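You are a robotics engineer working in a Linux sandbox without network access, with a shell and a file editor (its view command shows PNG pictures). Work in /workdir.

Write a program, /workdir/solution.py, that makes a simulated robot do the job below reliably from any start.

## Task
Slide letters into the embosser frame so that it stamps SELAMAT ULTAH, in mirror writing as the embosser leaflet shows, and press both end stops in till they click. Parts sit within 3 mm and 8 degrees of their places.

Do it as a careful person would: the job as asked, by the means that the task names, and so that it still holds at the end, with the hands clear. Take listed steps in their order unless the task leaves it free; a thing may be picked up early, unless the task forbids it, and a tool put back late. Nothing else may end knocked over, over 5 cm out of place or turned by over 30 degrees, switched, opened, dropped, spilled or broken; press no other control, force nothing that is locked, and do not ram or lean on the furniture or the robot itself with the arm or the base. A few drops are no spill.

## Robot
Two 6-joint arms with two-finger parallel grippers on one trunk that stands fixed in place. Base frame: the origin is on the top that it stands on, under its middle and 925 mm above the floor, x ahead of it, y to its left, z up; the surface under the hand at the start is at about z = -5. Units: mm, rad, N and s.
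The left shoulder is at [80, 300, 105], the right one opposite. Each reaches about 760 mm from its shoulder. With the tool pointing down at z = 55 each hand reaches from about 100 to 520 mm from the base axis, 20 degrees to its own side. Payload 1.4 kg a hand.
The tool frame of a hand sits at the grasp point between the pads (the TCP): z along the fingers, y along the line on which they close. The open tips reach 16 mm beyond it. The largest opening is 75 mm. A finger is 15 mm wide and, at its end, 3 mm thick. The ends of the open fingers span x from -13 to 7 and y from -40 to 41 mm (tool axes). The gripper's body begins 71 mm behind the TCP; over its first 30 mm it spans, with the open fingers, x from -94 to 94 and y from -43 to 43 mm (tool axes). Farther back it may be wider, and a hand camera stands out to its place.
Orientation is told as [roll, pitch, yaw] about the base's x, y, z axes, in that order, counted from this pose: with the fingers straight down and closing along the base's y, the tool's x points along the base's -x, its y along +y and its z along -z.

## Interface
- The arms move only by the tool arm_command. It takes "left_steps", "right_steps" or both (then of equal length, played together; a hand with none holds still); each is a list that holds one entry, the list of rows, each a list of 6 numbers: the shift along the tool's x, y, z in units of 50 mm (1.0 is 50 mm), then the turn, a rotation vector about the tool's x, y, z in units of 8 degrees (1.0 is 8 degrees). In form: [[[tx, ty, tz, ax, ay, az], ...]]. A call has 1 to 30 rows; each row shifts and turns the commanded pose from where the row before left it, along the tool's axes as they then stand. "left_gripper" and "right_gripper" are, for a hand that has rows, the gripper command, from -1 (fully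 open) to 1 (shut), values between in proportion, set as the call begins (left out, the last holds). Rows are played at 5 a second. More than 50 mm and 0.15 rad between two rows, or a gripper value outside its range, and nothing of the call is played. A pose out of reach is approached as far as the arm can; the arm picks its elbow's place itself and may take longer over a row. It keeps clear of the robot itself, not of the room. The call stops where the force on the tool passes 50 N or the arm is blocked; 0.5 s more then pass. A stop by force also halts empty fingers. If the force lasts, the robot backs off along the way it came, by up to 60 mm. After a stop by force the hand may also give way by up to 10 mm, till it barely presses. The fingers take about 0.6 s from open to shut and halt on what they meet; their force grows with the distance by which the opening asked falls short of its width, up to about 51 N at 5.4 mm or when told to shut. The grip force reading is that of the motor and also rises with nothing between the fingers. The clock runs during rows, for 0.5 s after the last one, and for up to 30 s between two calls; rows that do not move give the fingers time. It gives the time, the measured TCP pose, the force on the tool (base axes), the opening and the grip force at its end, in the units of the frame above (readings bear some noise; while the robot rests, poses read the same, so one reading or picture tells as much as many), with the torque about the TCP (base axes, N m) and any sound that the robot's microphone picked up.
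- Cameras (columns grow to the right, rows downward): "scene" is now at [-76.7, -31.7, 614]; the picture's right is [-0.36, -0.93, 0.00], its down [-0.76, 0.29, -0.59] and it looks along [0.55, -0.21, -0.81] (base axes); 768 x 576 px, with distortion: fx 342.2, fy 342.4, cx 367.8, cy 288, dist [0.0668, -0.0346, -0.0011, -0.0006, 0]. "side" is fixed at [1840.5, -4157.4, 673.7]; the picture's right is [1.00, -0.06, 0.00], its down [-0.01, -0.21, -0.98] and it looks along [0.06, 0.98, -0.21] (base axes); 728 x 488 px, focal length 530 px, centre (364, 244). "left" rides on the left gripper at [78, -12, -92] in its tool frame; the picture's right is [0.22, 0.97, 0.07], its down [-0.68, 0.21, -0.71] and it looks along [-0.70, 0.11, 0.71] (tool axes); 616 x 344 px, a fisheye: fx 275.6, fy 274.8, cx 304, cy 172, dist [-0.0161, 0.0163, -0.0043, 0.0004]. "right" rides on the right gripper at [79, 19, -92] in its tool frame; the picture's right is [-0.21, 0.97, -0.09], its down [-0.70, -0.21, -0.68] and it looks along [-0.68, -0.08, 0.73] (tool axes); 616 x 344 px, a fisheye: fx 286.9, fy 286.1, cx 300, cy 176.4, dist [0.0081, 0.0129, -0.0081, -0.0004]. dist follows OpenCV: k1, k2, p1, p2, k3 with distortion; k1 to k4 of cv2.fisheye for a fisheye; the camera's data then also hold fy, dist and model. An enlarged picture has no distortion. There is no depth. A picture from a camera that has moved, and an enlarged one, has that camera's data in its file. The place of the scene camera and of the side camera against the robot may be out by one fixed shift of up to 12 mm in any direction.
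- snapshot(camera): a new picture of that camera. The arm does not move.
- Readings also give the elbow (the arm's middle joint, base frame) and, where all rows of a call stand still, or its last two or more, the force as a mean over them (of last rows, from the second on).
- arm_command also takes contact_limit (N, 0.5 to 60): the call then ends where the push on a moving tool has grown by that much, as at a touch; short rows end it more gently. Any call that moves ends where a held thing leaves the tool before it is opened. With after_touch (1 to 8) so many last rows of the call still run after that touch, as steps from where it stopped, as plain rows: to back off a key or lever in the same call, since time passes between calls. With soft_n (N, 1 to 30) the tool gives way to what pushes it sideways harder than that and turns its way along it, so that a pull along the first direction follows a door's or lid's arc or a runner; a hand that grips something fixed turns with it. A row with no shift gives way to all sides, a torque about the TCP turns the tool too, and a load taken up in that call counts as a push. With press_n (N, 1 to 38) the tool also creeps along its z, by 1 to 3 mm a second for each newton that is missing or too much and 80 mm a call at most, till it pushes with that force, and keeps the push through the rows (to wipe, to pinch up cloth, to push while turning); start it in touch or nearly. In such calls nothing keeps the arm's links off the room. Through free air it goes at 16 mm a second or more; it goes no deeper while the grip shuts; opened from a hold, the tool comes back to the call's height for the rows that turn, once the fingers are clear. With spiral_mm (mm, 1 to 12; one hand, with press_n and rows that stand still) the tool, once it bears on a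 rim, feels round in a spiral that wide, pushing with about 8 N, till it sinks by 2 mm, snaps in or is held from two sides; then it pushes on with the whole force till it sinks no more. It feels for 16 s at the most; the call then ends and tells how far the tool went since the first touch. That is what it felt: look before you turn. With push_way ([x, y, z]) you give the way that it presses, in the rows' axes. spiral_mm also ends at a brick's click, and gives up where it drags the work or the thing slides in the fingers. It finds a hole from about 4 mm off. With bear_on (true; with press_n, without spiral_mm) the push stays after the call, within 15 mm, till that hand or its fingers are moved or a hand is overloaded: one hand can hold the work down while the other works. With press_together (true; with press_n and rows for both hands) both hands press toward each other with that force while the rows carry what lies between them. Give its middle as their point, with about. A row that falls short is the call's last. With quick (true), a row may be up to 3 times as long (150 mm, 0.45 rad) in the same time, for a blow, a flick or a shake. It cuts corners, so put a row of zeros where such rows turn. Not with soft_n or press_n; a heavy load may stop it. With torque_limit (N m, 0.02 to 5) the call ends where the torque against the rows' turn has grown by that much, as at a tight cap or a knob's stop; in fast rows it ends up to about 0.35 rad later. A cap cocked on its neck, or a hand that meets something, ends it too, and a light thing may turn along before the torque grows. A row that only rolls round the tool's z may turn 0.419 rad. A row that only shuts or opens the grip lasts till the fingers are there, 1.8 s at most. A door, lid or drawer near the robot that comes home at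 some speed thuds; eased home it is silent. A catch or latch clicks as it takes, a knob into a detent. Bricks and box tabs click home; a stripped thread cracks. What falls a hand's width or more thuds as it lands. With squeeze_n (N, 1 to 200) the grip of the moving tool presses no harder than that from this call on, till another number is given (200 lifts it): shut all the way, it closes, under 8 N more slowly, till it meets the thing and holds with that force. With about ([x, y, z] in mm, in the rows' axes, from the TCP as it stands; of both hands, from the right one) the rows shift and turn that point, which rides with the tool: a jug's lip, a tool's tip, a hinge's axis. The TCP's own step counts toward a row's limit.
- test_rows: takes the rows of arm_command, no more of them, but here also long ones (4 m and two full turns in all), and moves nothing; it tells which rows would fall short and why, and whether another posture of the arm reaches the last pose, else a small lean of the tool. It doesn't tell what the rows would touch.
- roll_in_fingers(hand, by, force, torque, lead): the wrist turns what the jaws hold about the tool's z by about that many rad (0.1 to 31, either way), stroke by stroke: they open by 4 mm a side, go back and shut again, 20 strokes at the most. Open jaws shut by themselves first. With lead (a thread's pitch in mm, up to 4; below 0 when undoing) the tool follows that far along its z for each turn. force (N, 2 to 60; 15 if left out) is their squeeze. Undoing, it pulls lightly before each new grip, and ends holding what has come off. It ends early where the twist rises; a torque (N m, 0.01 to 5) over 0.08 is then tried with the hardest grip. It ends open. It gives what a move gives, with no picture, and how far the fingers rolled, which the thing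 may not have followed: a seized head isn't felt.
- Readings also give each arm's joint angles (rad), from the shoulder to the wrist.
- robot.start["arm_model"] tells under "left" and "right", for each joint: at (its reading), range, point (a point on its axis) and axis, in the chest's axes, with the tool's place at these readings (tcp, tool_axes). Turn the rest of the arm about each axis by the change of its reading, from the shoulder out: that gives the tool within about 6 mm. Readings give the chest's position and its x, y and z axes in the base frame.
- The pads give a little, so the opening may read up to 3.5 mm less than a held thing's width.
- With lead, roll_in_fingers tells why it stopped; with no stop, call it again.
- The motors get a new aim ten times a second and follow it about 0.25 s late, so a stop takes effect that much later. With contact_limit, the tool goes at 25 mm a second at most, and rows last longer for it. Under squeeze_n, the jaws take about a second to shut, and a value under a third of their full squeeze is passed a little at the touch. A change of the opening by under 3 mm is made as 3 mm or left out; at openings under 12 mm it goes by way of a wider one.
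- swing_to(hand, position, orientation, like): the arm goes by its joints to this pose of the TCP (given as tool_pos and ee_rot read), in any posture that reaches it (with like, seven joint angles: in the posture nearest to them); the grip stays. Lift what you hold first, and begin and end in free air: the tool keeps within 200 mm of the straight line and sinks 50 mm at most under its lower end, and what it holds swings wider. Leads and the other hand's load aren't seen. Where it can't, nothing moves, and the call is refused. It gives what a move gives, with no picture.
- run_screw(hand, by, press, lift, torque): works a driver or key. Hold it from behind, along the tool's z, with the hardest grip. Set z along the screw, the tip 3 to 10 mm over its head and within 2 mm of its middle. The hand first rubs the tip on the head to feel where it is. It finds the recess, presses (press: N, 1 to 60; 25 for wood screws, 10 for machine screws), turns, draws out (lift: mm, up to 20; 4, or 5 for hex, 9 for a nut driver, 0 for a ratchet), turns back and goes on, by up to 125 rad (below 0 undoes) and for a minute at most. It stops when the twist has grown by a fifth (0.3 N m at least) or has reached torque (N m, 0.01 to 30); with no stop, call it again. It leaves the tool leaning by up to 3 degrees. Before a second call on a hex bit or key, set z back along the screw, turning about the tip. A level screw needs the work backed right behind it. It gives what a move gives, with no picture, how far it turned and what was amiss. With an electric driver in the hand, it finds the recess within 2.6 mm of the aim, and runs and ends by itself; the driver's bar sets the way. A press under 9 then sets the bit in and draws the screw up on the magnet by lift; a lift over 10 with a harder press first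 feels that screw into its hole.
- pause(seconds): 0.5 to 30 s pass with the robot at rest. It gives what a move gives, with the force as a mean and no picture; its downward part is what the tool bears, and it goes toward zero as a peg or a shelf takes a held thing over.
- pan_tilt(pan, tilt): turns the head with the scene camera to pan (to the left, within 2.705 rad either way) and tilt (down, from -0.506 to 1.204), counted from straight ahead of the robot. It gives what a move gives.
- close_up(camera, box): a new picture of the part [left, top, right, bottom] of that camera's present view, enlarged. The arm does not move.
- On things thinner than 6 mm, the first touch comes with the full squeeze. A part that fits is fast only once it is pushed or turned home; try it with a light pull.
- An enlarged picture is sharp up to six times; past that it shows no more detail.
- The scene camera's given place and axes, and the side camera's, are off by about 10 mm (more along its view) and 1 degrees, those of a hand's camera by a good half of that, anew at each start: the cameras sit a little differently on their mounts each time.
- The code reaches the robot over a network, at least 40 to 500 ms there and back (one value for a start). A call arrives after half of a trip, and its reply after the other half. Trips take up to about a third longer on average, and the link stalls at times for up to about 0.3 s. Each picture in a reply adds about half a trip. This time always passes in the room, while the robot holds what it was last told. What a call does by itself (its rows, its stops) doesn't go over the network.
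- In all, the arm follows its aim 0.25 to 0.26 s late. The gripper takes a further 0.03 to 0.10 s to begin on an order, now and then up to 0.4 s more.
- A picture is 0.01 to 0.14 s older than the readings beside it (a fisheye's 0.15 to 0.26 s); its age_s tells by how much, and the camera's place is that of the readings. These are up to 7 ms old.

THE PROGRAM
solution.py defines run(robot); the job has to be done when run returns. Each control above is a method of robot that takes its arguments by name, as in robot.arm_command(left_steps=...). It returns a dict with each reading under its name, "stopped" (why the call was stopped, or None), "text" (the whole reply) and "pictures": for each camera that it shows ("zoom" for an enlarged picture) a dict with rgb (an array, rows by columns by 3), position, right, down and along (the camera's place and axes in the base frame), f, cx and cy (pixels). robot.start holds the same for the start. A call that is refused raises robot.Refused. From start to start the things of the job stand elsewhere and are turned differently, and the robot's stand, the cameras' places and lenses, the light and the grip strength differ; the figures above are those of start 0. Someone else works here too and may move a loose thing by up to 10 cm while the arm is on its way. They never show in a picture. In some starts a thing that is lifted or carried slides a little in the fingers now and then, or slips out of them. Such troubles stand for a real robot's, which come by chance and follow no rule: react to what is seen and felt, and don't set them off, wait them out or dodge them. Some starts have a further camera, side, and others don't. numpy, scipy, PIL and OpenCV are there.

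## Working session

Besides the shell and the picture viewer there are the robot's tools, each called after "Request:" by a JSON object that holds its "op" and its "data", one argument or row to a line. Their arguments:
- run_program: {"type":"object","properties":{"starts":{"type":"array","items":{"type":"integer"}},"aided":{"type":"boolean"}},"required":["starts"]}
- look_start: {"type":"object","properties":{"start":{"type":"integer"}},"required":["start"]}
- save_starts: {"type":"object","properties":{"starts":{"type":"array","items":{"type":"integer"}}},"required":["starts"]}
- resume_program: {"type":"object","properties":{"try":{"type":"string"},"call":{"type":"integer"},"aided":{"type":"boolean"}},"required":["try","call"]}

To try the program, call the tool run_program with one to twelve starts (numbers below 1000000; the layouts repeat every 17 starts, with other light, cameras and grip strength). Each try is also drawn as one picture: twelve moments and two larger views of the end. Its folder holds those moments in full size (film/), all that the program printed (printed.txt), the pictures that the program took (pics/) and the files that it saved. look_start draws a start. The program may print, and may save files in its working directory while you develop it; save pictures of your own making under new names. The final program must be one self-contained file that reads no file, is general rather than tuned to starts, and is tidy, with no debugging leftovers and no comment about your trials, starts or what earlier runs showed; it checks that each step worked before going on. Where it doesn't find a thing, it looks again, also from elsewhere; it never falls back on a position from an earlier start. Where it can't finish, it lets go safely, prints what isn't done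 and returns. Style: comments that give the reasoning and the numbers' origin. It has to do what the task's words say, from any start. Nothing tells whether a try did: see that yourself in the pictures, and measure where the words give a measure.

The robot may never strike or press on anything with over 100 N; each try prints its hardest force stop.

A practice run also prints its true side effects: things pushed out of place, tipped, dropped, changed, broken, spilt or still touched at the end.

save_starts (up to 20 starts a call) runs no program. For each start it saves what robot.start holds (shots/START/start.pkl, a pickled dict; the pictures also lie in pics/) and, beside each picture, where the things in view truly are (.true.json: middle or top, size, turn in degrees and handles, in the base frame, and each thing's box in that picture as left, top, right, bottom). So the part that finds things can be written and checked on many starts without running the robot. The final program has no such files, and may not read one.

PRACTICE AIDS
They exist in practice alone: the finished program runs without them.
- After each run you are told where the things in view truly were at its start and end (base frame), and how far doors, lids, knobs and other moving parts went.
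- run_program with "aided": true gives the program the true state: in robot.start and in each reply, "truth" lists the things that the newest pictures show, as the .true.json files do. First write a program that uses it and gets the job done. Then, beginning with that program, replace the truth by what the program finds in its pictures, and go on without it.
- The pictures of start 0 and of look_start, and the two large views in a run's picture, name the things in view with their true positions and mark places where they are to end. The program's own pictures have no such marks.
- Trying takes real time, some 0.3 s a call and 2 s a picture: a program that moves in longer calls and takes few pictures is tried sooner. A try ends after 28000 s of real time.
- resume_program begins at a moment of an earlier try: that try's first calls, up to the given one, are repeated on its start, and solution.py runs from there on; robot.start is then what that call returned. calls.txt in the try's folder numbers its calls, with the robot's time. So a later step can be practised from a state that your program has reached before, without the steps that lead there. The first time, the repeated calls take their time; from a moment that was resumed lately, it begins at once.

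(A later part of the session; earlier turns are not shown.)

View /workdir/view/starts0.png

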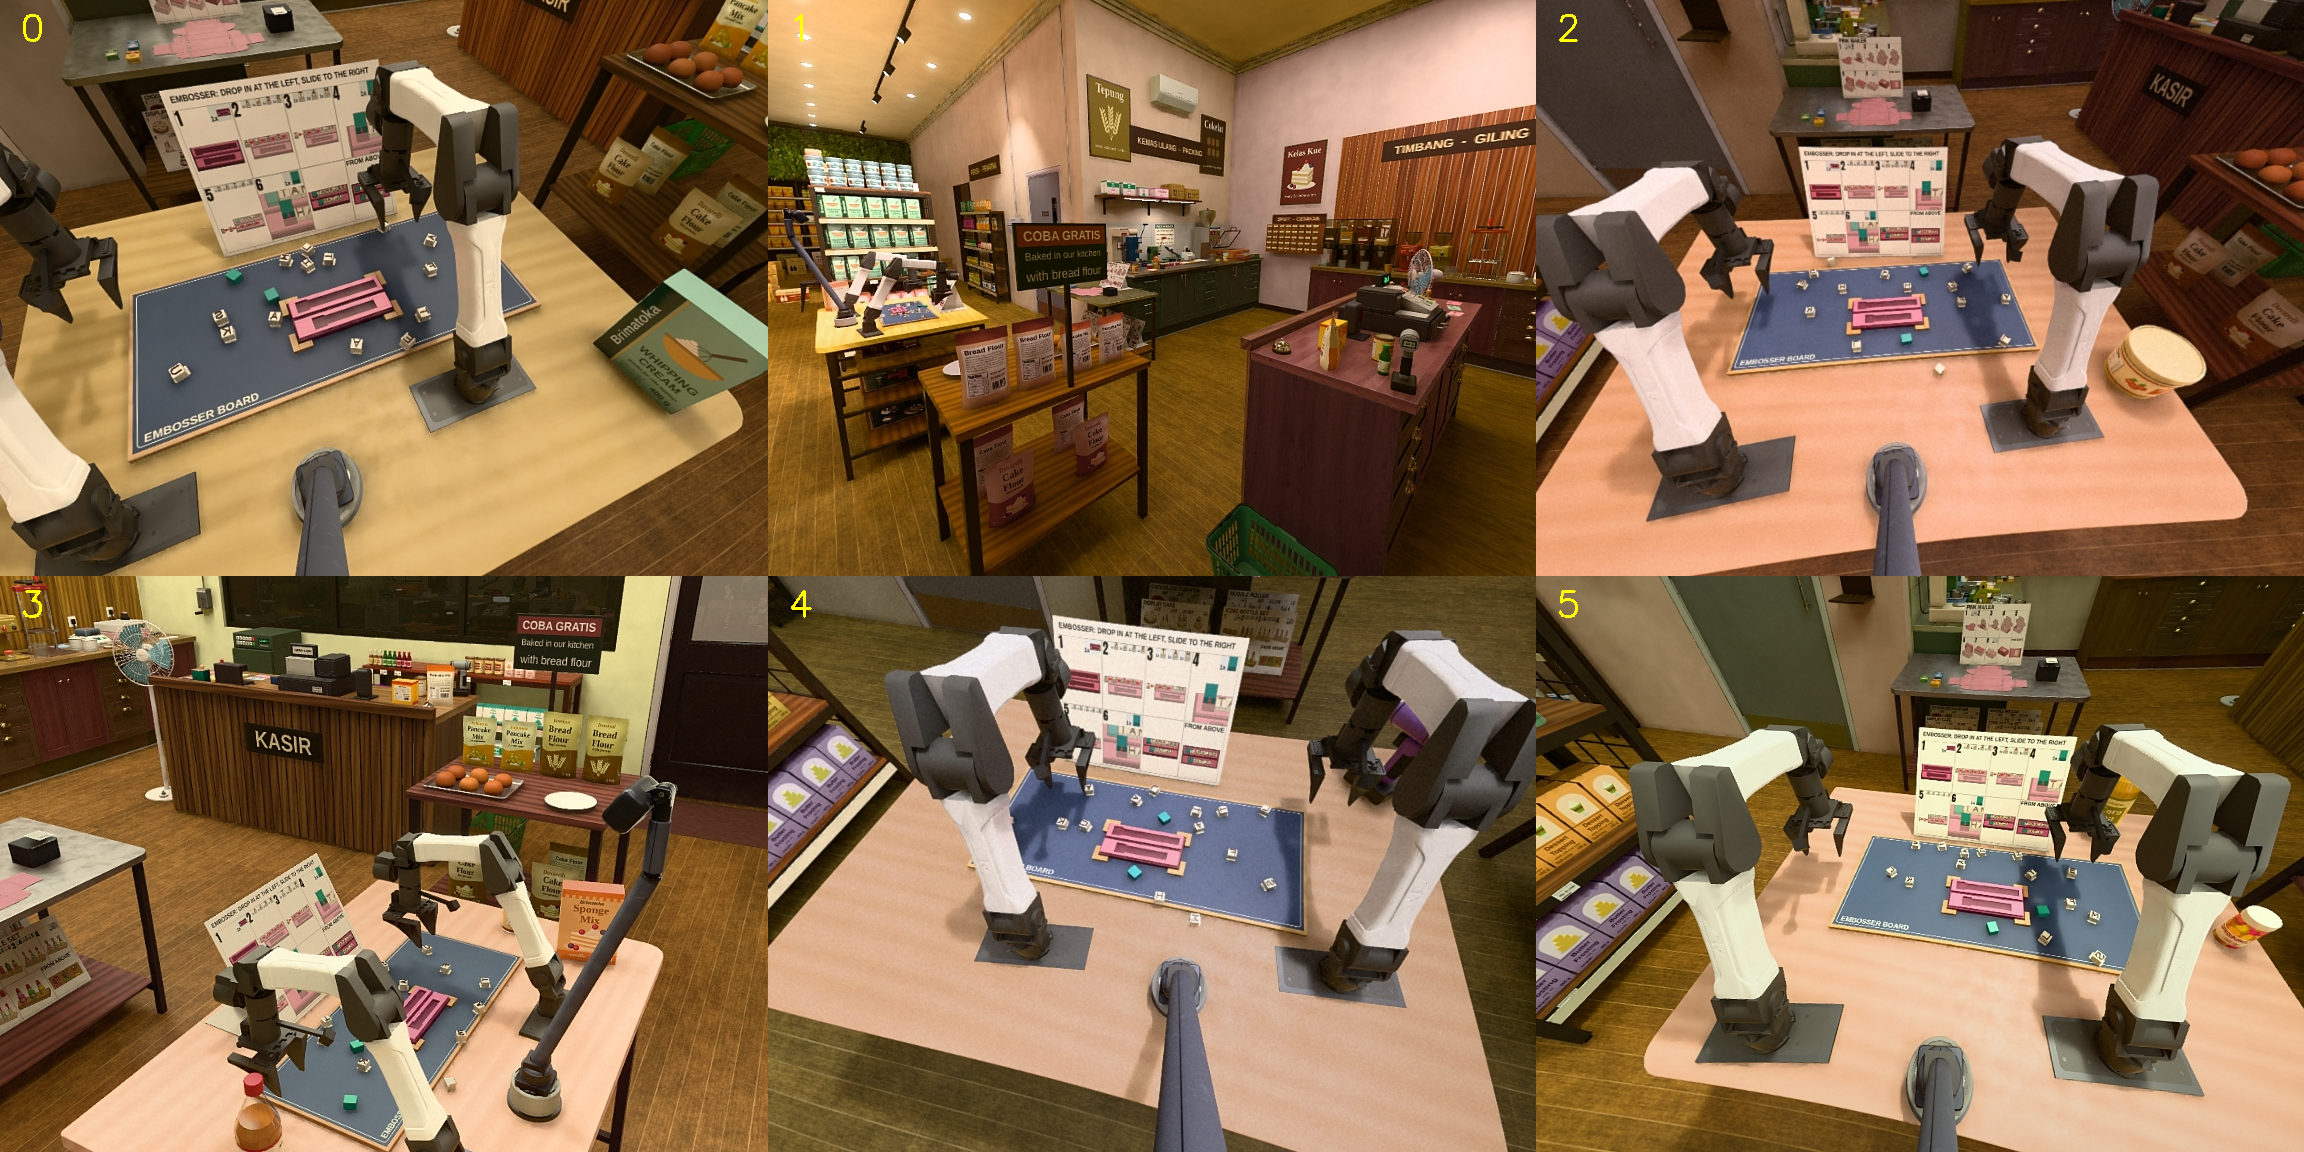

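View /workdir/view/starts1.png

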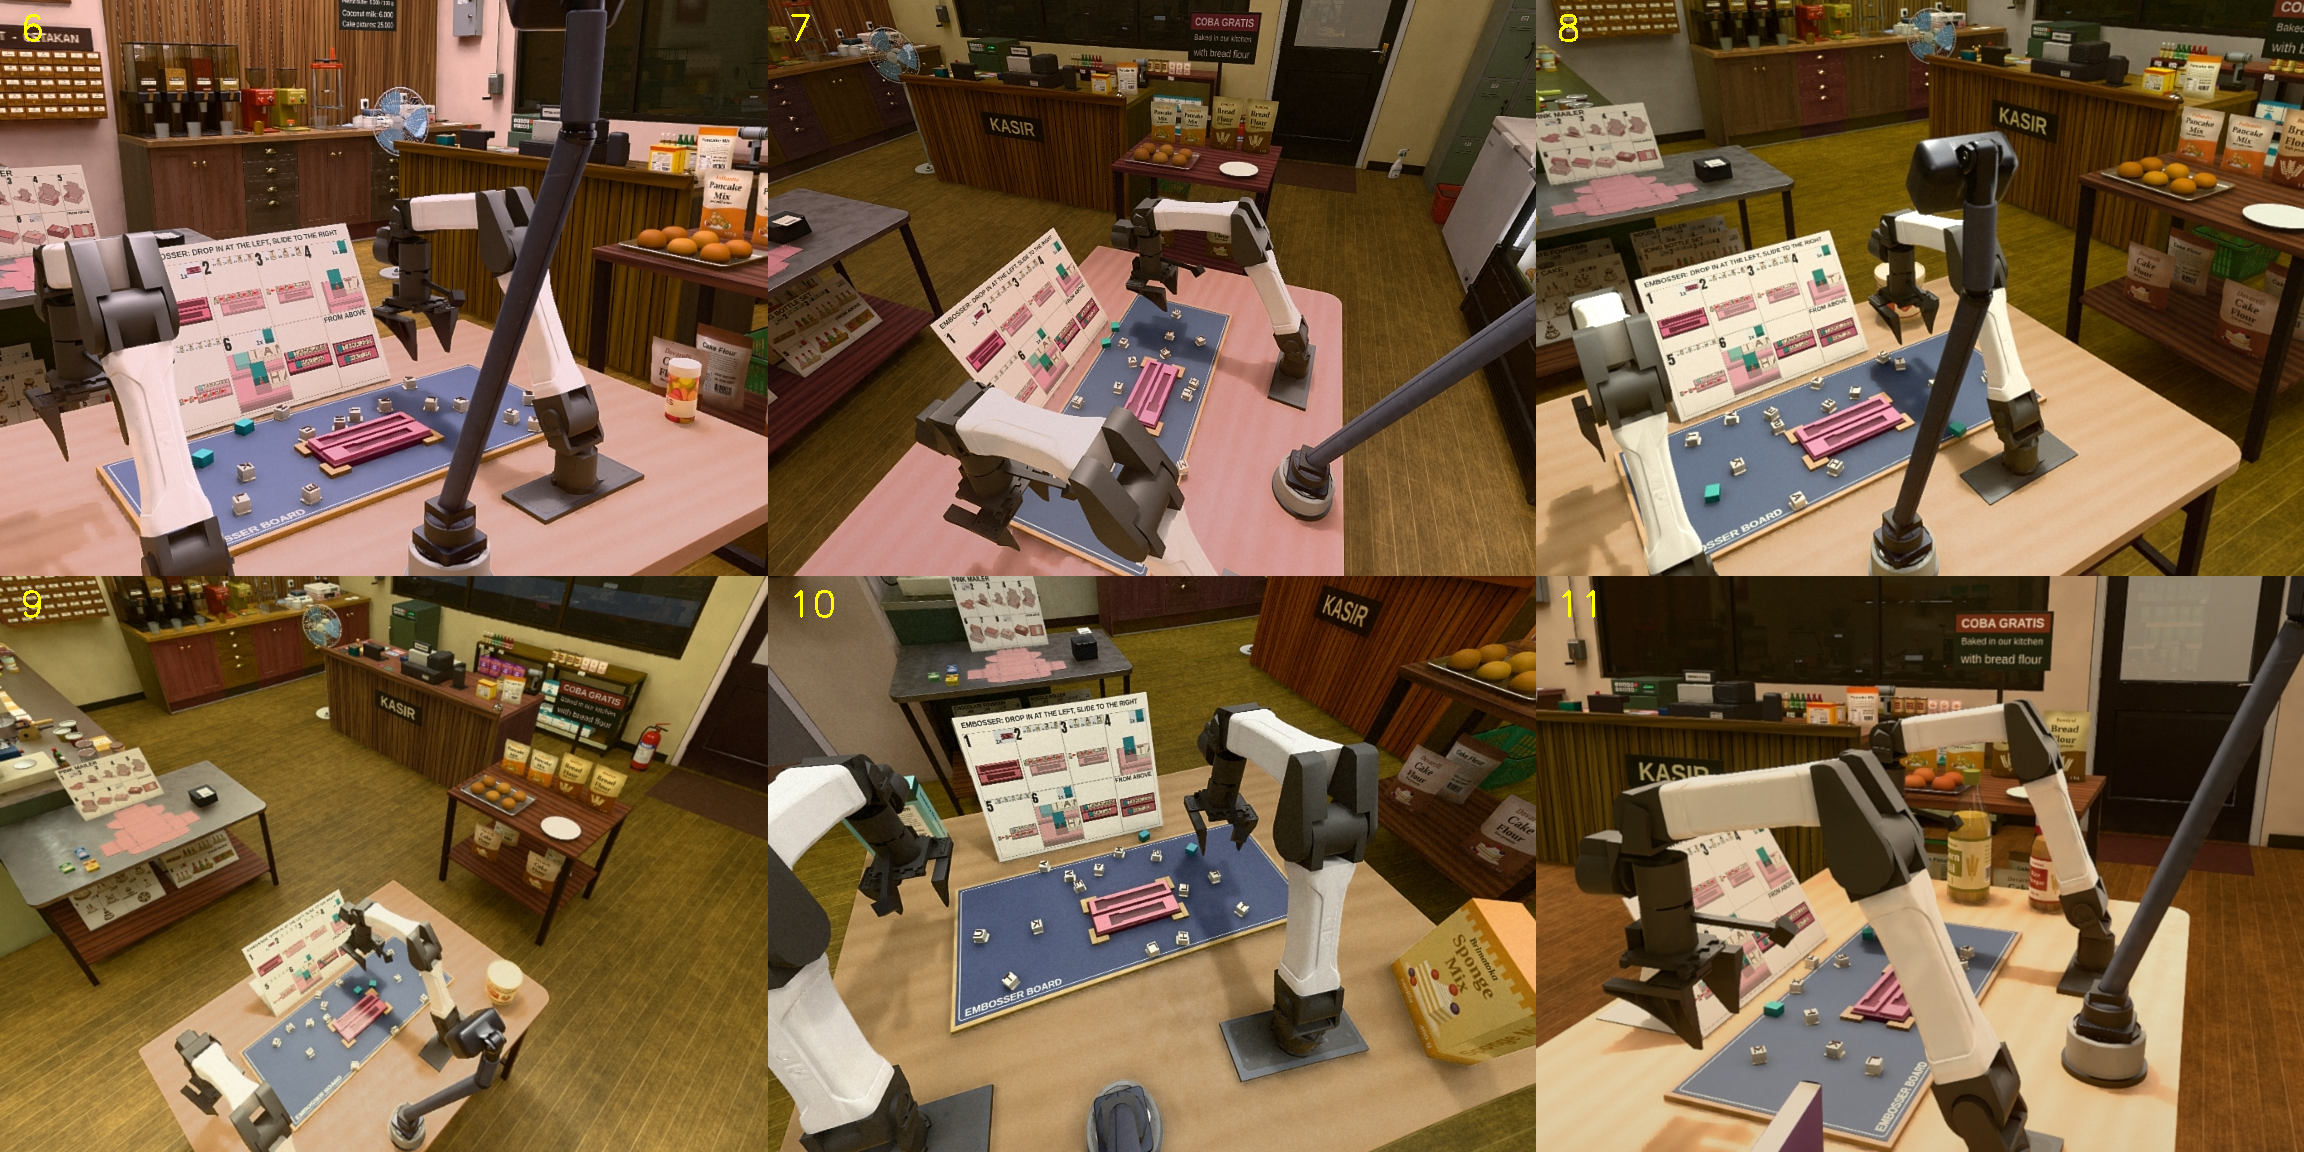

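View /workdir/view/starts2.png

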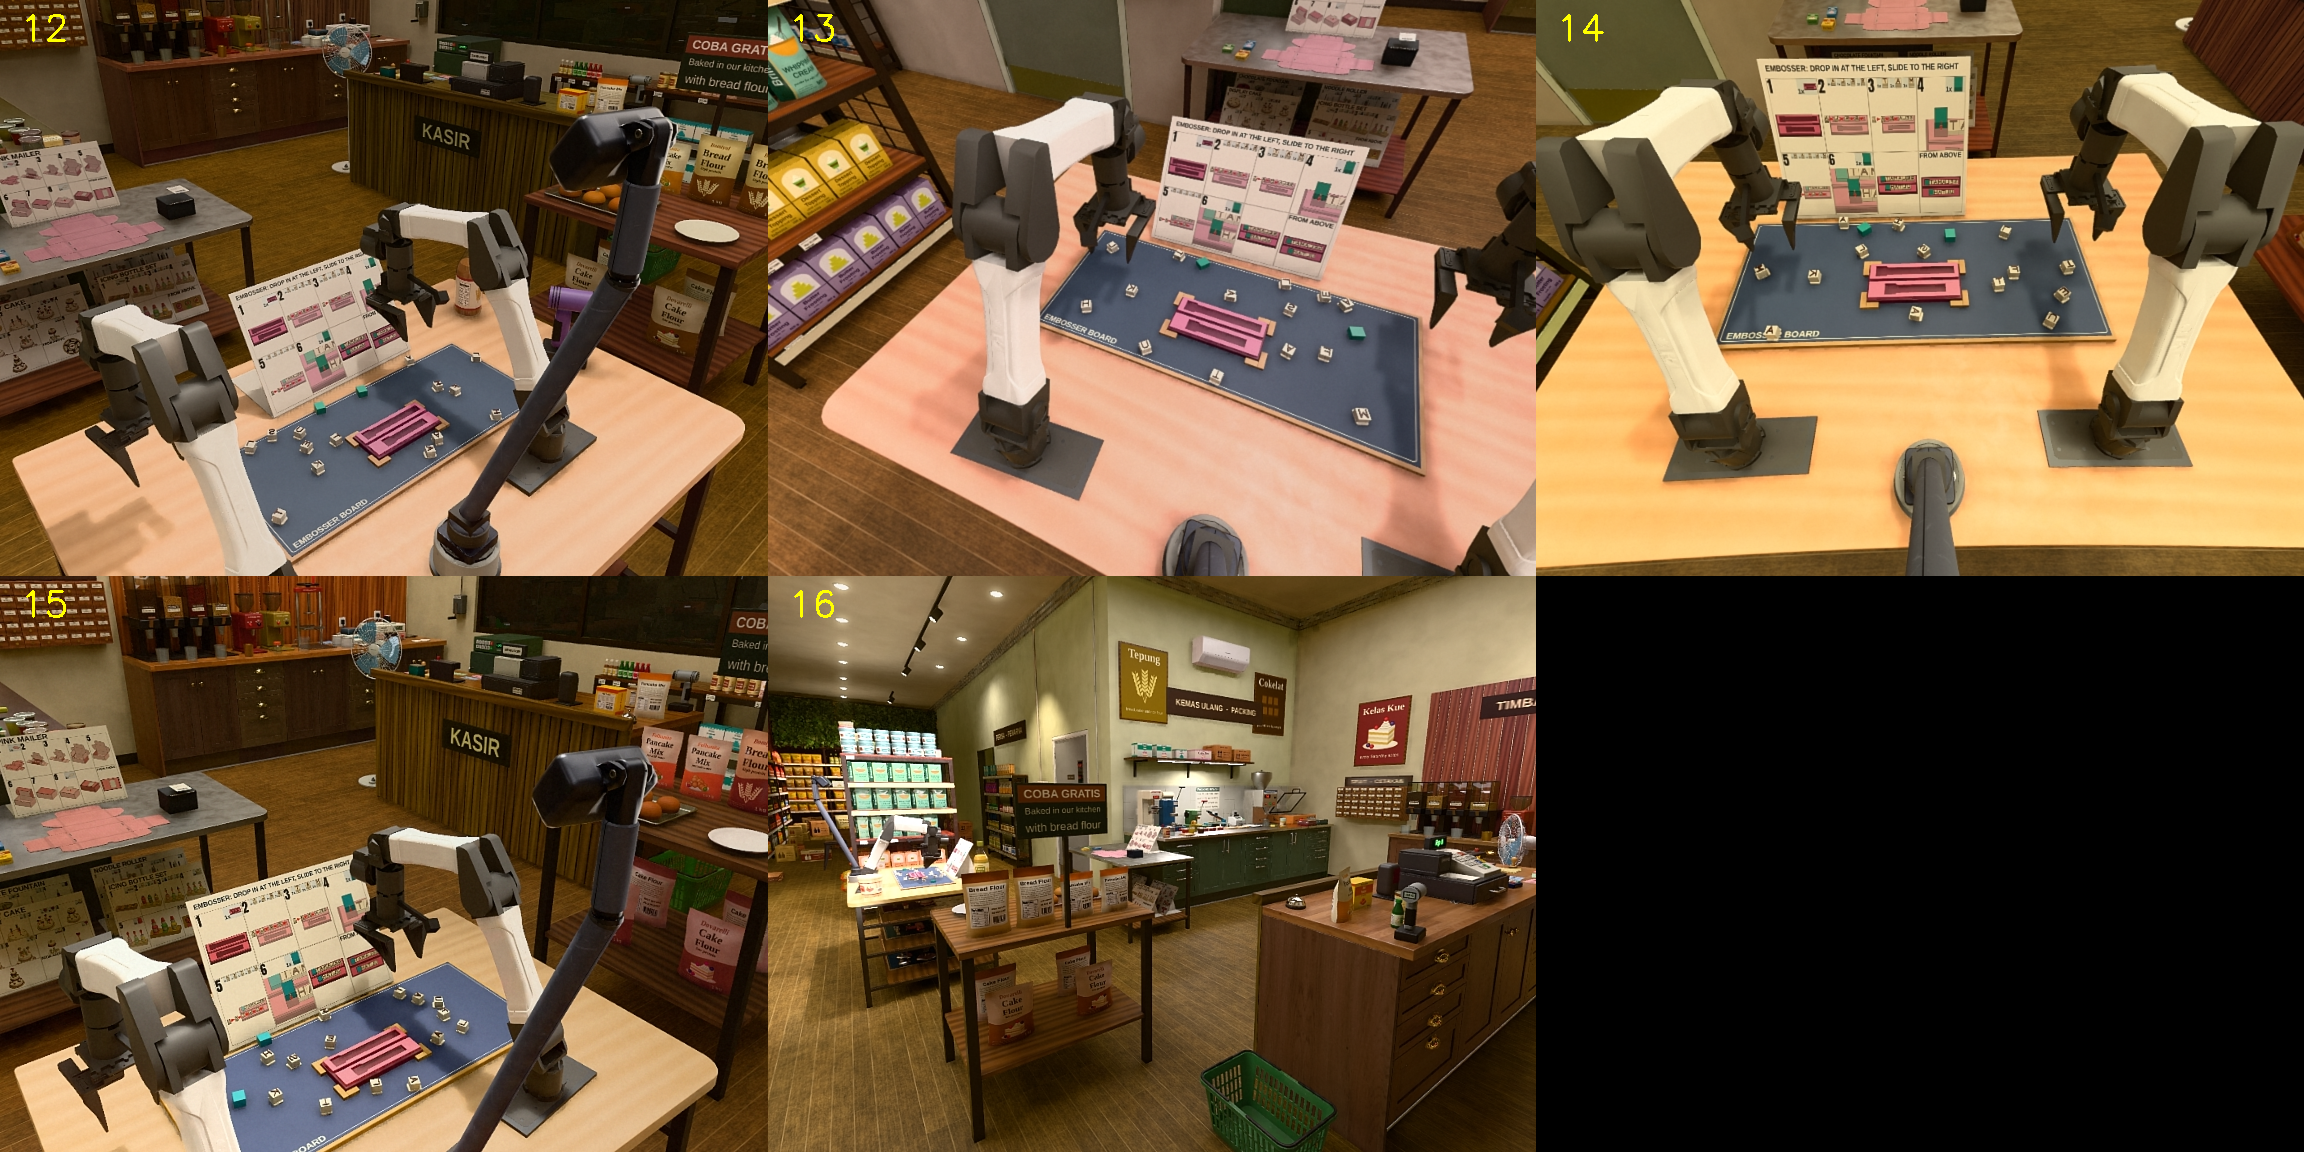

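```bash
cd /workdir; cat > solution.py <<'E'
import numpy as np, cv2, json, time
def run(robot):
    s=robot.start
    print(s.get('truth'))
    print([m for m in dir(robot) if not m.startswith('_')])
    for box in ([150,50,400,260],[160,85,290,185],[270,70,400,170],[190,165,320,265],[270,260,420,360],[260,230,350,290],[200,290,290,350]):
        t=time.time()
        r=robot.close_up(camera='scene',box=box)
        print(time.time()-t,r['text'],{k:v for k,v in r['pictures']['zoom'].items() if k!='rgb'},r['pictures']['zoom']['rgb'].shape, list(r['pictures']))
    for box in ([240,210,420,344],[420,60,540,160],[430,150,616,344],[130,0,230,70]):
        r=robot.close_up(camera='right',box=box)
        print(r['text'],{k:v for k,v in r['pictures']['zoom'].items() if k!='rgb'},r['pictures']['zoom']['rgb'].shape)
        print(r.get('truth'))
    t=time.time()
    r=robot.arm_command(right_steps=[[[0,0,-1,0,0,0]]])
    print(time.time()-t,r['text'],list(r['pictures']),list(r))
    r=robot.snapshot(camera='right')
    print(time.time()-t,r['text'],list(r['pictures']),list(r))
    r=robot.test_rows(right_steps=[[[0,0,-1,0,0,0],[10,0,0,0,0,0]]])
    print(r)
E
python3 -c "
import json,glob
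for s in range(17):
    t={}
    for f in glob.glob(f'shots/{s}/pics/*.true.json'):
        for x in json.load(open(f))['things']:
            t[(x['name'],tuple(x.get('centre',x.get('top',[]))))]=x
    t=list(t.values())
    L=[x for x in t if 'tile' in x['name'] or 'stop' in x['name']]
    import statistics
    m=statistics.median(x['foot_top_z'][0] for x in L)
    print(s,m,'x',min(x['centre'][0] for x in L),max(x['centre'][0] for x in L),'y',min(x['centre'][1] for x in L),max(x['centre'][1] for x in L))
    for x in L:
        if x['tilt'] or abs(x['foot_top_z'][0]-m)>1: print('   ',x)
"
```

```text
0 9.0 x 179.0 494.0 y -390.0 197.0
1 5.0 x 214.0 450.0 y -234.0 322.0
2 7.0 x 187.0 576.0 y -338.0 210.0
    {'name': 'letter a tile', 'centre': [576.0, 133.0, 6.0], 'size': [19.0, 25.0, 20.0], 'yaw': -79.0, 'tilt': 103, 'foot_top_z': [-8.0, 20.0], 'box': [145, 225, 169, 249]}
    {'name': 'letter t tile', 'centre': [187.0, -120.0, 6.0], 'size': [19.0, 25.0, 20.0], 'yaw': 134.0, 'tilt': 103, 'foot_top_z': [-8.0, 20.0]}
3 3.0 x 167.0 524.0 y -386.0 205.0
    {'name': 'letter l tile', 'centre': [167.0, 48.0, 0.0], 'size': [20.0, 26.0, 22.0], 'yaw': -136.0, 'tilt': 90, 'foot_top_z': [-10.0, 10.0]}
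4 10.0 x 138.0 484.0 y -185.0 458.0
    {'name': 'letter m tile', 'centre': [138.0, -24.0, 8.0], 'size': [20.0, 26.0, 20.0], 'yaw': 178.0, 'tilt': 0, 'foot_top_z': [-2.0, 18.0]}
5 6.0 x 211.0 516.0 y -342.0 145.0
6 6.0 x 216.0 515.0 y -449.0 142.0
7 2.0 x 222.0 538.0 y -360.0 173.0
8 8.0 x 187.0 489.0 y -415.0 197.0
9 6.0 x 202.0 503.0 y -440.0 84.0
10 4.0 x 253.0 583.0 y -320.0 223.0
    {'name': 'end stop', 'centre': [583.0, -173.0, 2.0], 'size': [22.0, 25.0, 19.0], 'yaw': 69.0, 'tilt': 90, 'foot_top_z': [-9.0, 13.0], 'box': [9, 176, 27, 194]}
11 1.0 x 252.0 498.0 y -322.0 179.0
12 1.0 x 181.0 436.0 y -436.0 168.0
13 8.0 x 255.0 519.0 y -187.0 344.0
14 9.0 x 254.0 547.0 y -310.0 350.0
15 5.0 x 213.0 498.0 y -340.0 116.0
16 10.0 x 227.0 509.0 y -356.0 223.0
```

Request:
{"op": "run_program", "data": {
  "starts": [0],
  "aided": true
}}

```text
start 0: the program ran to its end; ended at 6 s after 14 calls; force stops 0; side effects: none; picture: runs/002_start0/film.png
truly, at the start (base frame, mm): letter s tile middle [365.0, 113.0, 21.0], turned 98.0 degrees; letter e tile middle [179.0, -221.0, 21.0], turned -156.0 degrees; letter l tile middle [494.0, -303.0, 21.0], turned 20.0 degrees; letter a tile middle [323.0, 10.0, 21.0], turned -114.0 degrees; letter m tile middle [471.0, -45.0, 21.0], turned -31.0 degrees; letter a tile middle [205.0, -123.0, 21.0], turned 63.0 degrees; letter t tile middle [223.0, -277.0, 21.0], turned 178.0 degrees; letter u tile middle [273.0, 197.0, 21.0], turned -159.0 degrees; letter a tile middle [408.0, -390.0, 21.0], turned -45.0 degrees; letter l tile middle [483.0, -101.0, 21.0], turned -147.0 degrees; letter t tile middle [438.0, -140.0, 21.0], turned 156.0 degrees; letter h tile middle [437.0, -89.0, 21.0], turned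 112.0 degrees; end stop middle [464.0, 71.0, 19.0], turned 126.0 degrees; end stop middle [382.0, 5.0, 19.0], turned 100.0 degrees; letter f tile middle [326.0, -348.0, 21.0], turned -89.0 degrees; embosser board middle [334.0, -122.0, 7.0], turned -89.0 degrees
truly, at the end (base frame, mm): letter s tile middle [365.0, 113.0, 21.0], turned 98.0 degrees; letter e tile middle [179.0, -221.0, 21.0], turned -156.0 degrees; letter l tile middle [494.0, -303.0, 21.0], turned 20.0 degrees; letter a tile middle [323.0, 10.0, 21.0], turned -114.0 degrees; letter m tile middle [471.0, -45.0, 21.0], turned -31.0 degrees; letter a tile middle [205.0, -123.0, 21.0], turned 63.0 degrees; letter t tile middle [223.0, -277.0, 21.0], turned 178.0 degrees; letter u tile middle [273.0, 197.0, 21.0], turned -159.0 degrees; letter a tile middle [408.0, -390.0, 21.0], turned -45.0 degrees; letter l tile middle [483.0, -101.0, 21.0], turned -147.0 degrees; letter t tile middle [438.0, -140.0, 21.0], turned 156.0 degrees; letter h tile middle [437.0, -89.0, 21.0], turned 112.0 degrees; end stop middle [464.0, 71.0, 19.0], turned 126.0 degrees; end stop middle [382.0, 5.0, 19.0], turned 100.0 degrees; letter f tile middle [326.0, -348.0, 21.0], turned -89.0 degrees; letter k tile middle [321.0, 103.0, 21.0], turned -89.0 degrees
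ort by 50.0 mm and 0.0 rad; no clear posture reaches the last pose from here)', 'right hand would fall short': 'row 1, 2 (row 1: joint 4 at its end (1 is at the shoulder); short by 50.0 mm and 0.0 rad; no clear posture reaches the last pose from here)', 'truth': [{'name': 'letter s tile', 'centre': [365.0, 113.0, 21.0], 'size': [22.0, 28.0, 24.0], 'yaw': 98.0, 'tilt': 0, 'foot_top_z': [9.0, 33.0]}, {'name': 'letter e tile', 'centre': [179.0, -221.0, 21.0], 'size': [22.0, 28.0, 24.0], 'yaw': -156.0, 'tilt': 0, 'foot_top_z': [9.0, 33.0]}, {'name': 'letter l tile', 'centre': [494.0, -303.0, 21.0], 'size': [22.0, 28.0, 24.0], 'yaw': 20.0, 'tilt': 0, 'foot_top_z': [9.0, 33.0]}, {'name': 'letter a tile', 'centre': [323.0, 10.0, 21.0], 'size': [22.0, 28.0, 24.0], 'yaw': -114.0, 'tilt': 0, 'foot_top_z': [9.0, 33.0]}, {'name': 'letter m tile', 'centre': [471.0, -45.0, 21.0], 'size': [22.0, 28.0, 24.0], 'yaw': -31.0, 'tilt': 0, 'foot_top_z': [9.0, 33.0]}, {'name': 'letter a tile', 'centre': [205.0, -123.0, 21.0], 'size': [22.0, 28.0, 24.0], 'yaw': 63.0, 'tilt': 0, 'foot_top_z': [9.0, 33.0]}, {'name': 'letter t tile', 'centre': [223.0, -277.0, 21.0], 'size': [22.0, 28.0, 24.0], 'yaw': 178.0, 'tilt': 0, 'foot_top_z': [9.0, 33.0]}, {'name': 'letter u tile', 'centre': [273.0, 197.0, 21.0], 'size': [22.0, 28.0, 24.0], 'yaw': -159.0, 'tilt': 0, 'foot_top_z': [9.0, 33.0]}, {'name': 'letter a tile', 'centre': [408.0, -390.0, 21.0], 'size': [22.0, 28.0, 24.0], 'yaw': -45.0, 'tilt': 0, 'foot_top_z': [9.0, 33.0]}, {'name': 'letter l tile', 'centre': [483.0, -101.0, 21.0], 'size': [22.0, 28.0, 24.0], 'yaw': -147.0, 'tilt': 0, 'foot_top_z': [9.0, 33.0]}, {'name': 'letter t tile', 'centre': [438.0, -140.0, 21.0], 'size': [22.0, 28.0, 24.0], 'yaw': 156.0, 'tilt': 0, 'foot_top_z': [9.0, 33.0]}, {'name':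 'letter h tile', 'centre': [437.0, -89.0, 21.0], 'size': [22.0, 28.0, 24.0], 'yaw': 112.0, 'tilt': 0, 'foot_top_z': [9.0, 33.0]}, {'name': 'end stop', 'centre': [464.0, 71.0, 19.0], 'size': [24.0, 28.0, 20.0], 'yaw': 126.0, 'tilt': 0, 'foot_top_z': [9.0, 29.0]}, {'name': 'end stop', 'centre': [382.0, 5.0, 19.0], 'size': [24.0, 28.0, 20.0], 'yaw': 100.0, 'tilt': 0, 'foot_top_z': [9.0, 29.0]}, {'name': 'letter f tile', 'centre': [326.0, -348.0, 21.0], 'size': [22.0, 28.0, 24.0], 'yaw': -89.0, 'tilt': 0, 'foot_top_z': [9.0, 33.0]}, {'name': 'letter k tile', 'centre': [321.0, 103.0, 21.0], 'size': [22.0, 28.0, 24.0], 'yaw': -89.0, 'tilt': 0, 'foot_top_z': [9.0, 33.0]}], 'pictures': {}}
```

```bash
cd /workdir; ls runs runs/002_start0 runs/002_start0/*/; cut -c1-700 runs/002_start0/printed.txt; cat runs/002_start0/calls.txt
```

```text
runs:
002_start0

runs/002_start0:
calls.txt
film
film.png
pics
printed.txt
solution.py

runs/002_start0/film/:
00_0s.png
01_0s.png
02_0s.png
03_5s.png
04_5s.png
05_5s.png
06_5s.png
07_5s.png
08_5s.png
09_6s.png
10_6s.png
11_6s.png

runs/002_start0/pics/:
000_left.json
000_left.png
000_right.json
000_right.png
000_scene.json
000_scene.png
000_side.json
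000_side.png
001_zoom.json
001_zoom.png
002_zoom.json
002_zoom.png
003_zoom.json
003_zoom.png
004_zoom.json
004_zoom.png
005_zoom.json
005_zoom.png
006_zoom.json
006_zoom.png
007_zoom.json
007_zoom.png
008_zoom.json
008_zoom.png
009_zoom.json
009_zoom.png
010_zoom.json
010_zoom.png
011_zoom.json
011_zoom.png
014_right.json
014_right.png
[{'name': 'letter s tile', 'centre': [365.0, 113.0, 21.0], 'size': [22.0, 28.0, 24.0], 'yaw': 98.0, 'tilt': 0, 'foot_top_z': [9.0, 33.0]}, {'name': 'letter e tile', 'centre': [179.0, -221.0, 21.0], 'size': [22.0, 28.0, 24.0], 'yaw': -156.0, 'tilt': 0, 'foot_top_z': [9.0, 33.0]}, {'name': 'letter l tile', 'centre': [494.0, -303.0, 21.0], 'size': [22.0, 28.0, 24.0], 'yaw': 20.0, 'tilt': 0, 'foot_top_z': [9.0, 33.0]}, {'name': 'letter a tile', 'centre': [323.0, 10.0, 21.0], 'size': [22.0, 28.0, 24.0], 'yaw': -114.0, 'tilt': 0, 'foot_top_z': [9.0, 33.0]}, {'name': 'letter m tile', 'centre': [471.0, -45.0, 21.0], 'size': [22.0, 28.0, 24.0], 'yaw': -31.0, 'tilt': 0, 'foot_top_z': [9.0, 33.0]}, {'n
['Refused', 'start']
1.6358816623687744 2.82 times; it has an f, cx and cy of its own {'position': array([-76.7, -31.7, 614. ]), 'right': array([-0.3559, -0.9345,  0.    ]), 'down': array([-0.7556,  0.2878, -0.5884]), 'along': array([ 0.5498, -0.2094, -0.8086]), 'f': 963.4, 'cx': 638.5, 'cy': 652.6, 'age_s': 0.024} (576, 768, 3) ['zoom']
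1.0888967514038086 5.88 times; it has an f, cx and cy of its own {'position': array([-76.7, -31.7, 614. ]), 'right': array([-0.3559, -0.9345,  0.    ]), 'down': array([-0.7556,  0.2878, -0.5884]), 'along': array([ 0.5498, -0.2094, -0.8086]), 'f': 2012.2, 'cx': 1203.7, 'cy': 1166.2, 'age_s': 0.046} (576, 768, 3) ['zoom']
1.0930180549621582 5.96 times; it has an f, cx and cy of its own {'position': array([-76.7, -31.7, 614. ]), 'right': array([-0.3559, -0.9345,  0.    ]), 'down': array([-0.7556,  0.2878, -0.5884]), 'along': array([ 0.5498, -0.2094, -0.8086]), 'f': 2039.4, 'cx': 576.2, 'cy': 1269.3, 'age_s': 0.034} (576, 768, 3) ['zoom']
1.1047699451446533 5.81 times; it has an f, cx and cy of its own {'position': array([-76.7, -31.7, 614. ]), 'right': array([-0.3559, -0.9345,  0.    ]), 'down': array([-0.7556,  0.2878, -0.5884]), 'along': array([ 0.5498, -0.2094, -0.8086]), 'f': 1989.4, 'cx': 1029.7, 'cy': 707.0, 'age_s': 0.033} (576, 768, 3) ['zoom']
1.193601369857788 5.14 times; it has an f, cx and cy of its own {'position': array([-76.7, -31.7, 614. ]), 'right': array([-0.3559, -0.9345,  0.    ]), 'down': array([-0.7556,  0.2878, -0.5884]), 'along': array([ 0.5498, -0.2094, -0.8086]), 'f': 1759.0, 'cx': 499.8, 'cy': 175.3, 'age_s': 0.031} (576, 768, 3) ['zoom']
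1.2009756565093994 8.60 times; it has an f, cx and cy of its own {'position': array([-76.7, -31.7, 614. ]), 'right': array([-0.3559, -0.9345,  0.    ]), 'down': array([-0.7556,  0.2878, -0.5884]), 'along': array([ 0.5498, -0.2094, -0.8086]), 'f': 2943.8, 'cx': 920.9, 'cy': 527.8, 'age_s': 0.026} (576, 768, 3) ['zoom']
1.125023603439331 8.73 times; it has an f, cx and cy of its own {'position': array([-76.7, -31.7, 614. ]), 'right': array([-0.3559, -0.9345,  0.    ]), 'down': array([-0.7556,  0.2878, -0.5884]), 'along': array([ 0.5498, -0.2094, -0.8086]), 'f': 2987.3, 'cx': 1443.5, 'cy': 9.9, 'age_s': 0.045} (576, 768, 3) ['zoom']
2.89 times; it has an f, cx and cy of its own {'position': array([ 318.6, -274.3,  218.3]), 'right': array([0.2159, 0.9721, 0.0919]), 'down': array([ 0.7063, -0.2204,  0.6726]), 'along': array([ 0.6742, -0.0803, -0.7342]), 'f': 828.0, 'cx': 198.0, 'cy': -33.9, 'age_s': 0.2} (616, 616, 3)
[{'name': 'letter s tile', 'centre': [365.0, 113.0, 21.0], 'size': [22.0, 28.0, 24.0], 'yaw': 98.0, 'tilt': 0, 'foot_top_z': [9.0, 33.0]}, {'name': 'letter e tile', 'centre': [179.0, -221.0, 21.0], 'size': [22.0, 28.0, 24.0], 'yaw': -156.0, 'tilt': 0, 'foot_top_z': [9.0, 33.0]}, {'name': 'letter l tile', 'centre': [494.0, -303.0, 21.0], 'size': [22.0, 28.0, 24.0], 'yaw': 20.0, 'tilt': 0, 'foot_top_z': [9.0, 33.0]}, {'name': 'letter a tile', 'centre': [323.0, 10.0, 21.0], 'size': [22.0, 28.0, 24.0], 'yaw': -114.0, 'tilt': 0, 'foot_top_z': [9.0, 33.0]}, {'name': 'letter m tile', 'centre': [471.0, -45.0, 21.0], 'size': [22.0, 28.0, 24.0], 'yaw': -31.0, 'tilt': 0, 'foot_top_z': [9.0, 33.0]}, {'n
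2.91 times; it has an f, cx and cy of its own {'position': array([ 318.6, -274.3,  218.3]), 'right': array([0.2159, 0.9721, 0.0919]), 'down': array([ 0.7063, -0.2204,  0.6726]), 'along': array([ 0.6742, -0.0803, -0.7342]), 'f': 835.9, 'cx': -371.2, 'cy': 573.2, 'age_s': 0.208} (616, 616, 3)
[{'name': 'letter s tile', 'centre': [365.0, 113.0, 21.0], 'size': [22.0, 28.0, 24.0], 'yaw': 98.0, 'tilt': 0, 'foot_top_z': [9.0, 33.0]}, {'name': 'letter e tile', 'centre': [179.0, -221.0, 21.0], 'size': [22.0, 28.0, 24.0], 'yaw': -156.0, 'tilt': 0, 'foot_top_z': [9.0, 33.0]}, {'name': 'letter l tile', 'centre': [494.0, -303.0, 21.0], 'size': [22.0, 28.0, 24.0], 'yaw': 20.0, 'tilt': 0, 'foot_top_z': [9.0, 33.0]}, {'name': 'letter a tile', 'centre': [323.0, 10.0, 21.0], 'size': [22.0, 28.0, 24.0], 'yaw': -114.0, 'tilt': 0, 'foot_top_z': [9.0, 33.0]}, {'name': 'letter m tile', 'centre': [471.0, -45.0, 21.0], 'size': [22.0, 28.0, 24.0], 'yaw': -31.0, 'tilt': 0, 'foot_top_z': [9.0, 33.0]}, {'n
0.93 times; it has an f, cx and cy of its own {'position': array([ 318.6, -274.3,  218.3]), 'right': array([0.2159, 0.9721, 0.0919]), 'down': array([ 0.7063, -0.2204,  0.6726]), 'along': array([ 0.6742, -0.0803, -0.7342]), 'f': 267.3, 'cx': 42.7, 'cy': 42.7, 'age_s': 0.206} (616, 616, 3)
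[{'name': 'letter s tile', 'centre': [365.0, 113.0, 21.0], 'size': [22.0, 28.0, 24.0], 'yaw': 98.0, 'tilt': 0, 'foot_top_z': [9.0, 33.0]}, {'name': 'letter e tile', 'centre': [179.0, -221.0, 21.0], 'size': [22.0, 28.0, 24.0], 'yaw': -156.0, 'tilt': 0, 'foot_top_z': [9.0, 33.0]}, {'name': 'letter l tile', 'centre': [494.0, -303.0, 21.0], 'size': [22.0, 28.0, 24.0], 'yaw': 20.0, 'tilt': 0, 'foot_top_z': [9.0, 33.0]}, {'name': 'letter a tile', 'centre': [323.0, 10.0, 21.0], 'size': [22.0, 28.0, 24.0], 'yaw': -114.0, 'tilt': 0, 'foot_top_z': [9.0, 33.0]}, {'name': 'letter m tile', 'centre': [471.0, -45.0, 21.0], 'size': [22.0, 28.0, 24.0], 'yaw': -31.0, 'tilt': 0, 'foot_top_z': [9.0, 33.0]}, {'n
4.10 times; it has an f, cx and cy of its own {'position': array([ 318.6, -274.3,  218.3]), 'right': array([0.2159, 0.9721, 0.0919]), 'down': array([ 0.7063, -0.2204,  0.6726]), 'along': array([ 0.6742, -0.0803, -0.7342]), 'f': 1176.9, 'cx': 923.0, 'cy': 1021.8, 'age_s': 0.218} (616, 616, 3)
[{'name': 'letter s tile', 'centre': [365.0, 113.0, 21.0], 'size': [22.0, 28.0, 24.0], 'yaw': 98.0, 'tilt': 0, 'foot_top_z': [9.0, 33.0]}, {'name': 'letter e tile', 'centre': [179.0, -221.0, 21.0], 'size': [22.0, 28.0, 24.0], 'yaw': -156.0, 'tilt': 0, 'foot_top_z': [9.0, 33.0]}, {'name': 'letter l tile', 'centre': [494.0, -303.0, 21.0], 'size': [22.0, 28.0, 24.0], 'yaw': 20.0, 'tilt': 0, 'foot_top_z': [9.0, 33.0]}, {'name': 'letter a tile', 'centre': [323.0, 10.0, 21.0], 'size': [22.0, 28.0, 24.0], 'yaw': -114.0, 'tilt': 0, 'foot_top_z': [9.0, 33.0]}, {'name': 'letter m tile', 'centre': [471.0, -45.0, 21.0], 'size': [22.0, 28.0, 24.0], 'yaw': -31.0, 'tilt': 0, 'foot_top_z': [9.0, 33.0]}, {'n
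0.9930996894836426 time: 5.4
left_tool_pos: [398.0, 294.3, 106.5]
left_ee_rot: [-0.009, 0.014, 0.0]
left_ft_force: [-0.1, -0.8, -0.4]
left_ft_torque: [0.02, 0.01, -0.02]
left_finger_gap: 74.9
left_grasp_force: 0.0
left_joint angles: [0.01, 0.442, 0.0, 1.358, 1.354, 1.562, 0.01]
left_elbow: [193.0, 298.8, 344.1]
right_tool_pos: [416.3, -294.0, 153.6]
right_ee_rot: [0.011, -0.091, -0.002]
right_ft_force: [1.5, 0.1, -0.3]
right_ft_torque: [0.04, -0.31, -0.02]
right_finger_gap: 74.9
right_grasp_force: 0.1
right_joint angles: [0.01, 0.438, 0.0, 1.162, 1.45, 1.562, 0.012]
right_elbow: [192.1, -299.0, 344.1]
right hand out of reach, approached as far as the arm can: row 1 (row 1: joint 4 at its end (1 is at the shoulder); short by 22.0 mm and 0.0 rad)
right joints allow a turn about the tool's z of: [2.094, -2.094]
chest position: [0.1, 0.2, 104.8]
chest axes: [[1.0, 0.0, 0.0], [0.0, 1.0, 0.0], [0.0, 0.0, 1.0]]
head pan, tilt: [-0.363, 0.942] [] ['stopped', 'text', 'time', 'left_tool_pos', 'left_ee_rot', 'left_ft_force', 'left_ft_torque', 'left_finger_gap', 'left_grasp_force', 'left_joint angles', 'left_elbow', 'right_tool_pos', 'right_ee_rot', 'right_ft_force', 'right_ft_torque', 'right_finger_gap', 'right_grasp_force', 'right_joint angles', 'right_elbow', 'right hand out of reach, approached as far as the arm can', "right joints allow a turn about the tool's z of", 'chest position', 'chest axes', 'head pan, tilt', 'truth', 'pictures']
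2.596672534942627 taken ['right'] ['stopped', 'text', 'taken', 'truth', 'pictures']
{'stopped': None, 'text': 'right hand would fall short: row 1, 2 (row 1: joint 4 at its end (1 is at the shoulder); short by 50.0 mm and 0.0 rad; no clear posture reaches the last pose from here)', 'right hand would fall short': 'row 1, 2 (row 1: joint 4 at its end (1 is at the shoulder); short by 50.0 mm and 0.0 rad; no clear posture reaches the last pose from here)', 'truth': [{'name': 'letter s tile', 'centre': [365.0, 113.0, 21.0], 'size': [22.0, 28.0, 24.0], 'yaw': 98.0, 'tilt': 0, 'foot_top_z': [9.0, 33.0]}, {'name': 'letter e tile', 'centre': [179.0, -221.0, 21.0], 'size': [22.0, 28.0, 24.0], 'yaw': -156.0, 'tilt': 0, 'foot_top_z': [9.0, 33.0]}, {'name': 'letter l tile', 'centre': [49
1 0.2 s close_up
2 0.6 s close_up
3 1.0 s close_up
4 1.4 s close_up
5 1.8 s close_up
6 2.2 s close_up
7 2.6 s close_up
8 3.0 s close_up
9 3.4 s close_up
10 3.9 s close_up
11 4.3 s close_up
12 5.4 s arm_command
13 5.7 s snapshot
14 6.1 s test_rows
```

View /workdir/runs/002_start0/film.png

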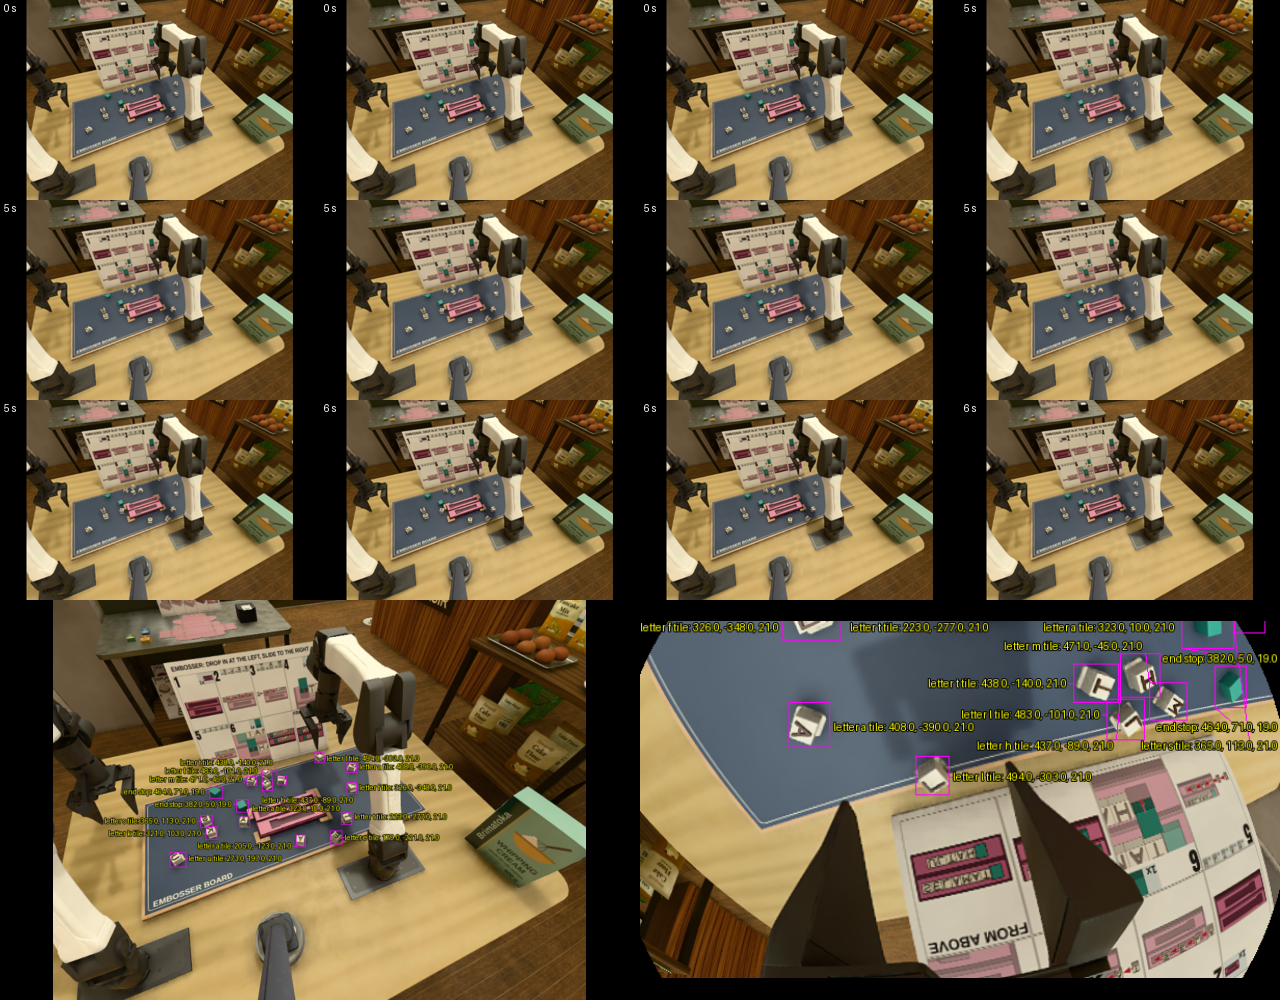

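```bash
cd /workdir; cat > dev/mont.py <<'E'
import sys,cv2,numpy as np,os
def mont(files,out,cols=3,w=None,rot=False):
    ims=[]
    for f in files:
        im=cv2.imread(f) if isinstance(f,str) else f
        if rot: im=im[::-1,::-1].copy()
        if w: im=cv2.resize(im,(w,int(im.shape[0]*w/im.shape[1])),interpolation=cv2.INTER_AREA if w<im.shape[1] else cv2.INTER_CUBIC)
        if isinstance(f,str): cv2.putText(im,os.path.basename(f)[:-4],(4,16),0,0.5,(0,255,255),1)
        ims.append(im)
    H=max(i.shape[0] for i in ims);W=max(i.shape[1] for i in ims)
    rows=(len(ims)+cols-1)//cols
    o=np.zeros((rows*H,cols*W,3),np.uint8)
    for k,i in enumerate(ims): o[k//cols*H:k//cols*H+i.shape[0],k%cols*W:k%cols*W+i.shape[1]]=i
    cv2.imwrite(out,o)
if __name__=='__main__':
    out,cols,w=sys.argv[1],int(sys.argv[2]),int(sys.argv[3])
    mont(sys.argv[4:],out,cols,abs(w) or None,rot=w<0)
E
P=runs/002_start0/pics; python3 dev/mont.py view/a.png 2 0 $P/00{2,3,4,5}_zoom.png;  python3 dev/mont.py view/b.png 2 -616 $P/0{08,09,11,06}_zoom.png
```

```text
(no output)
```

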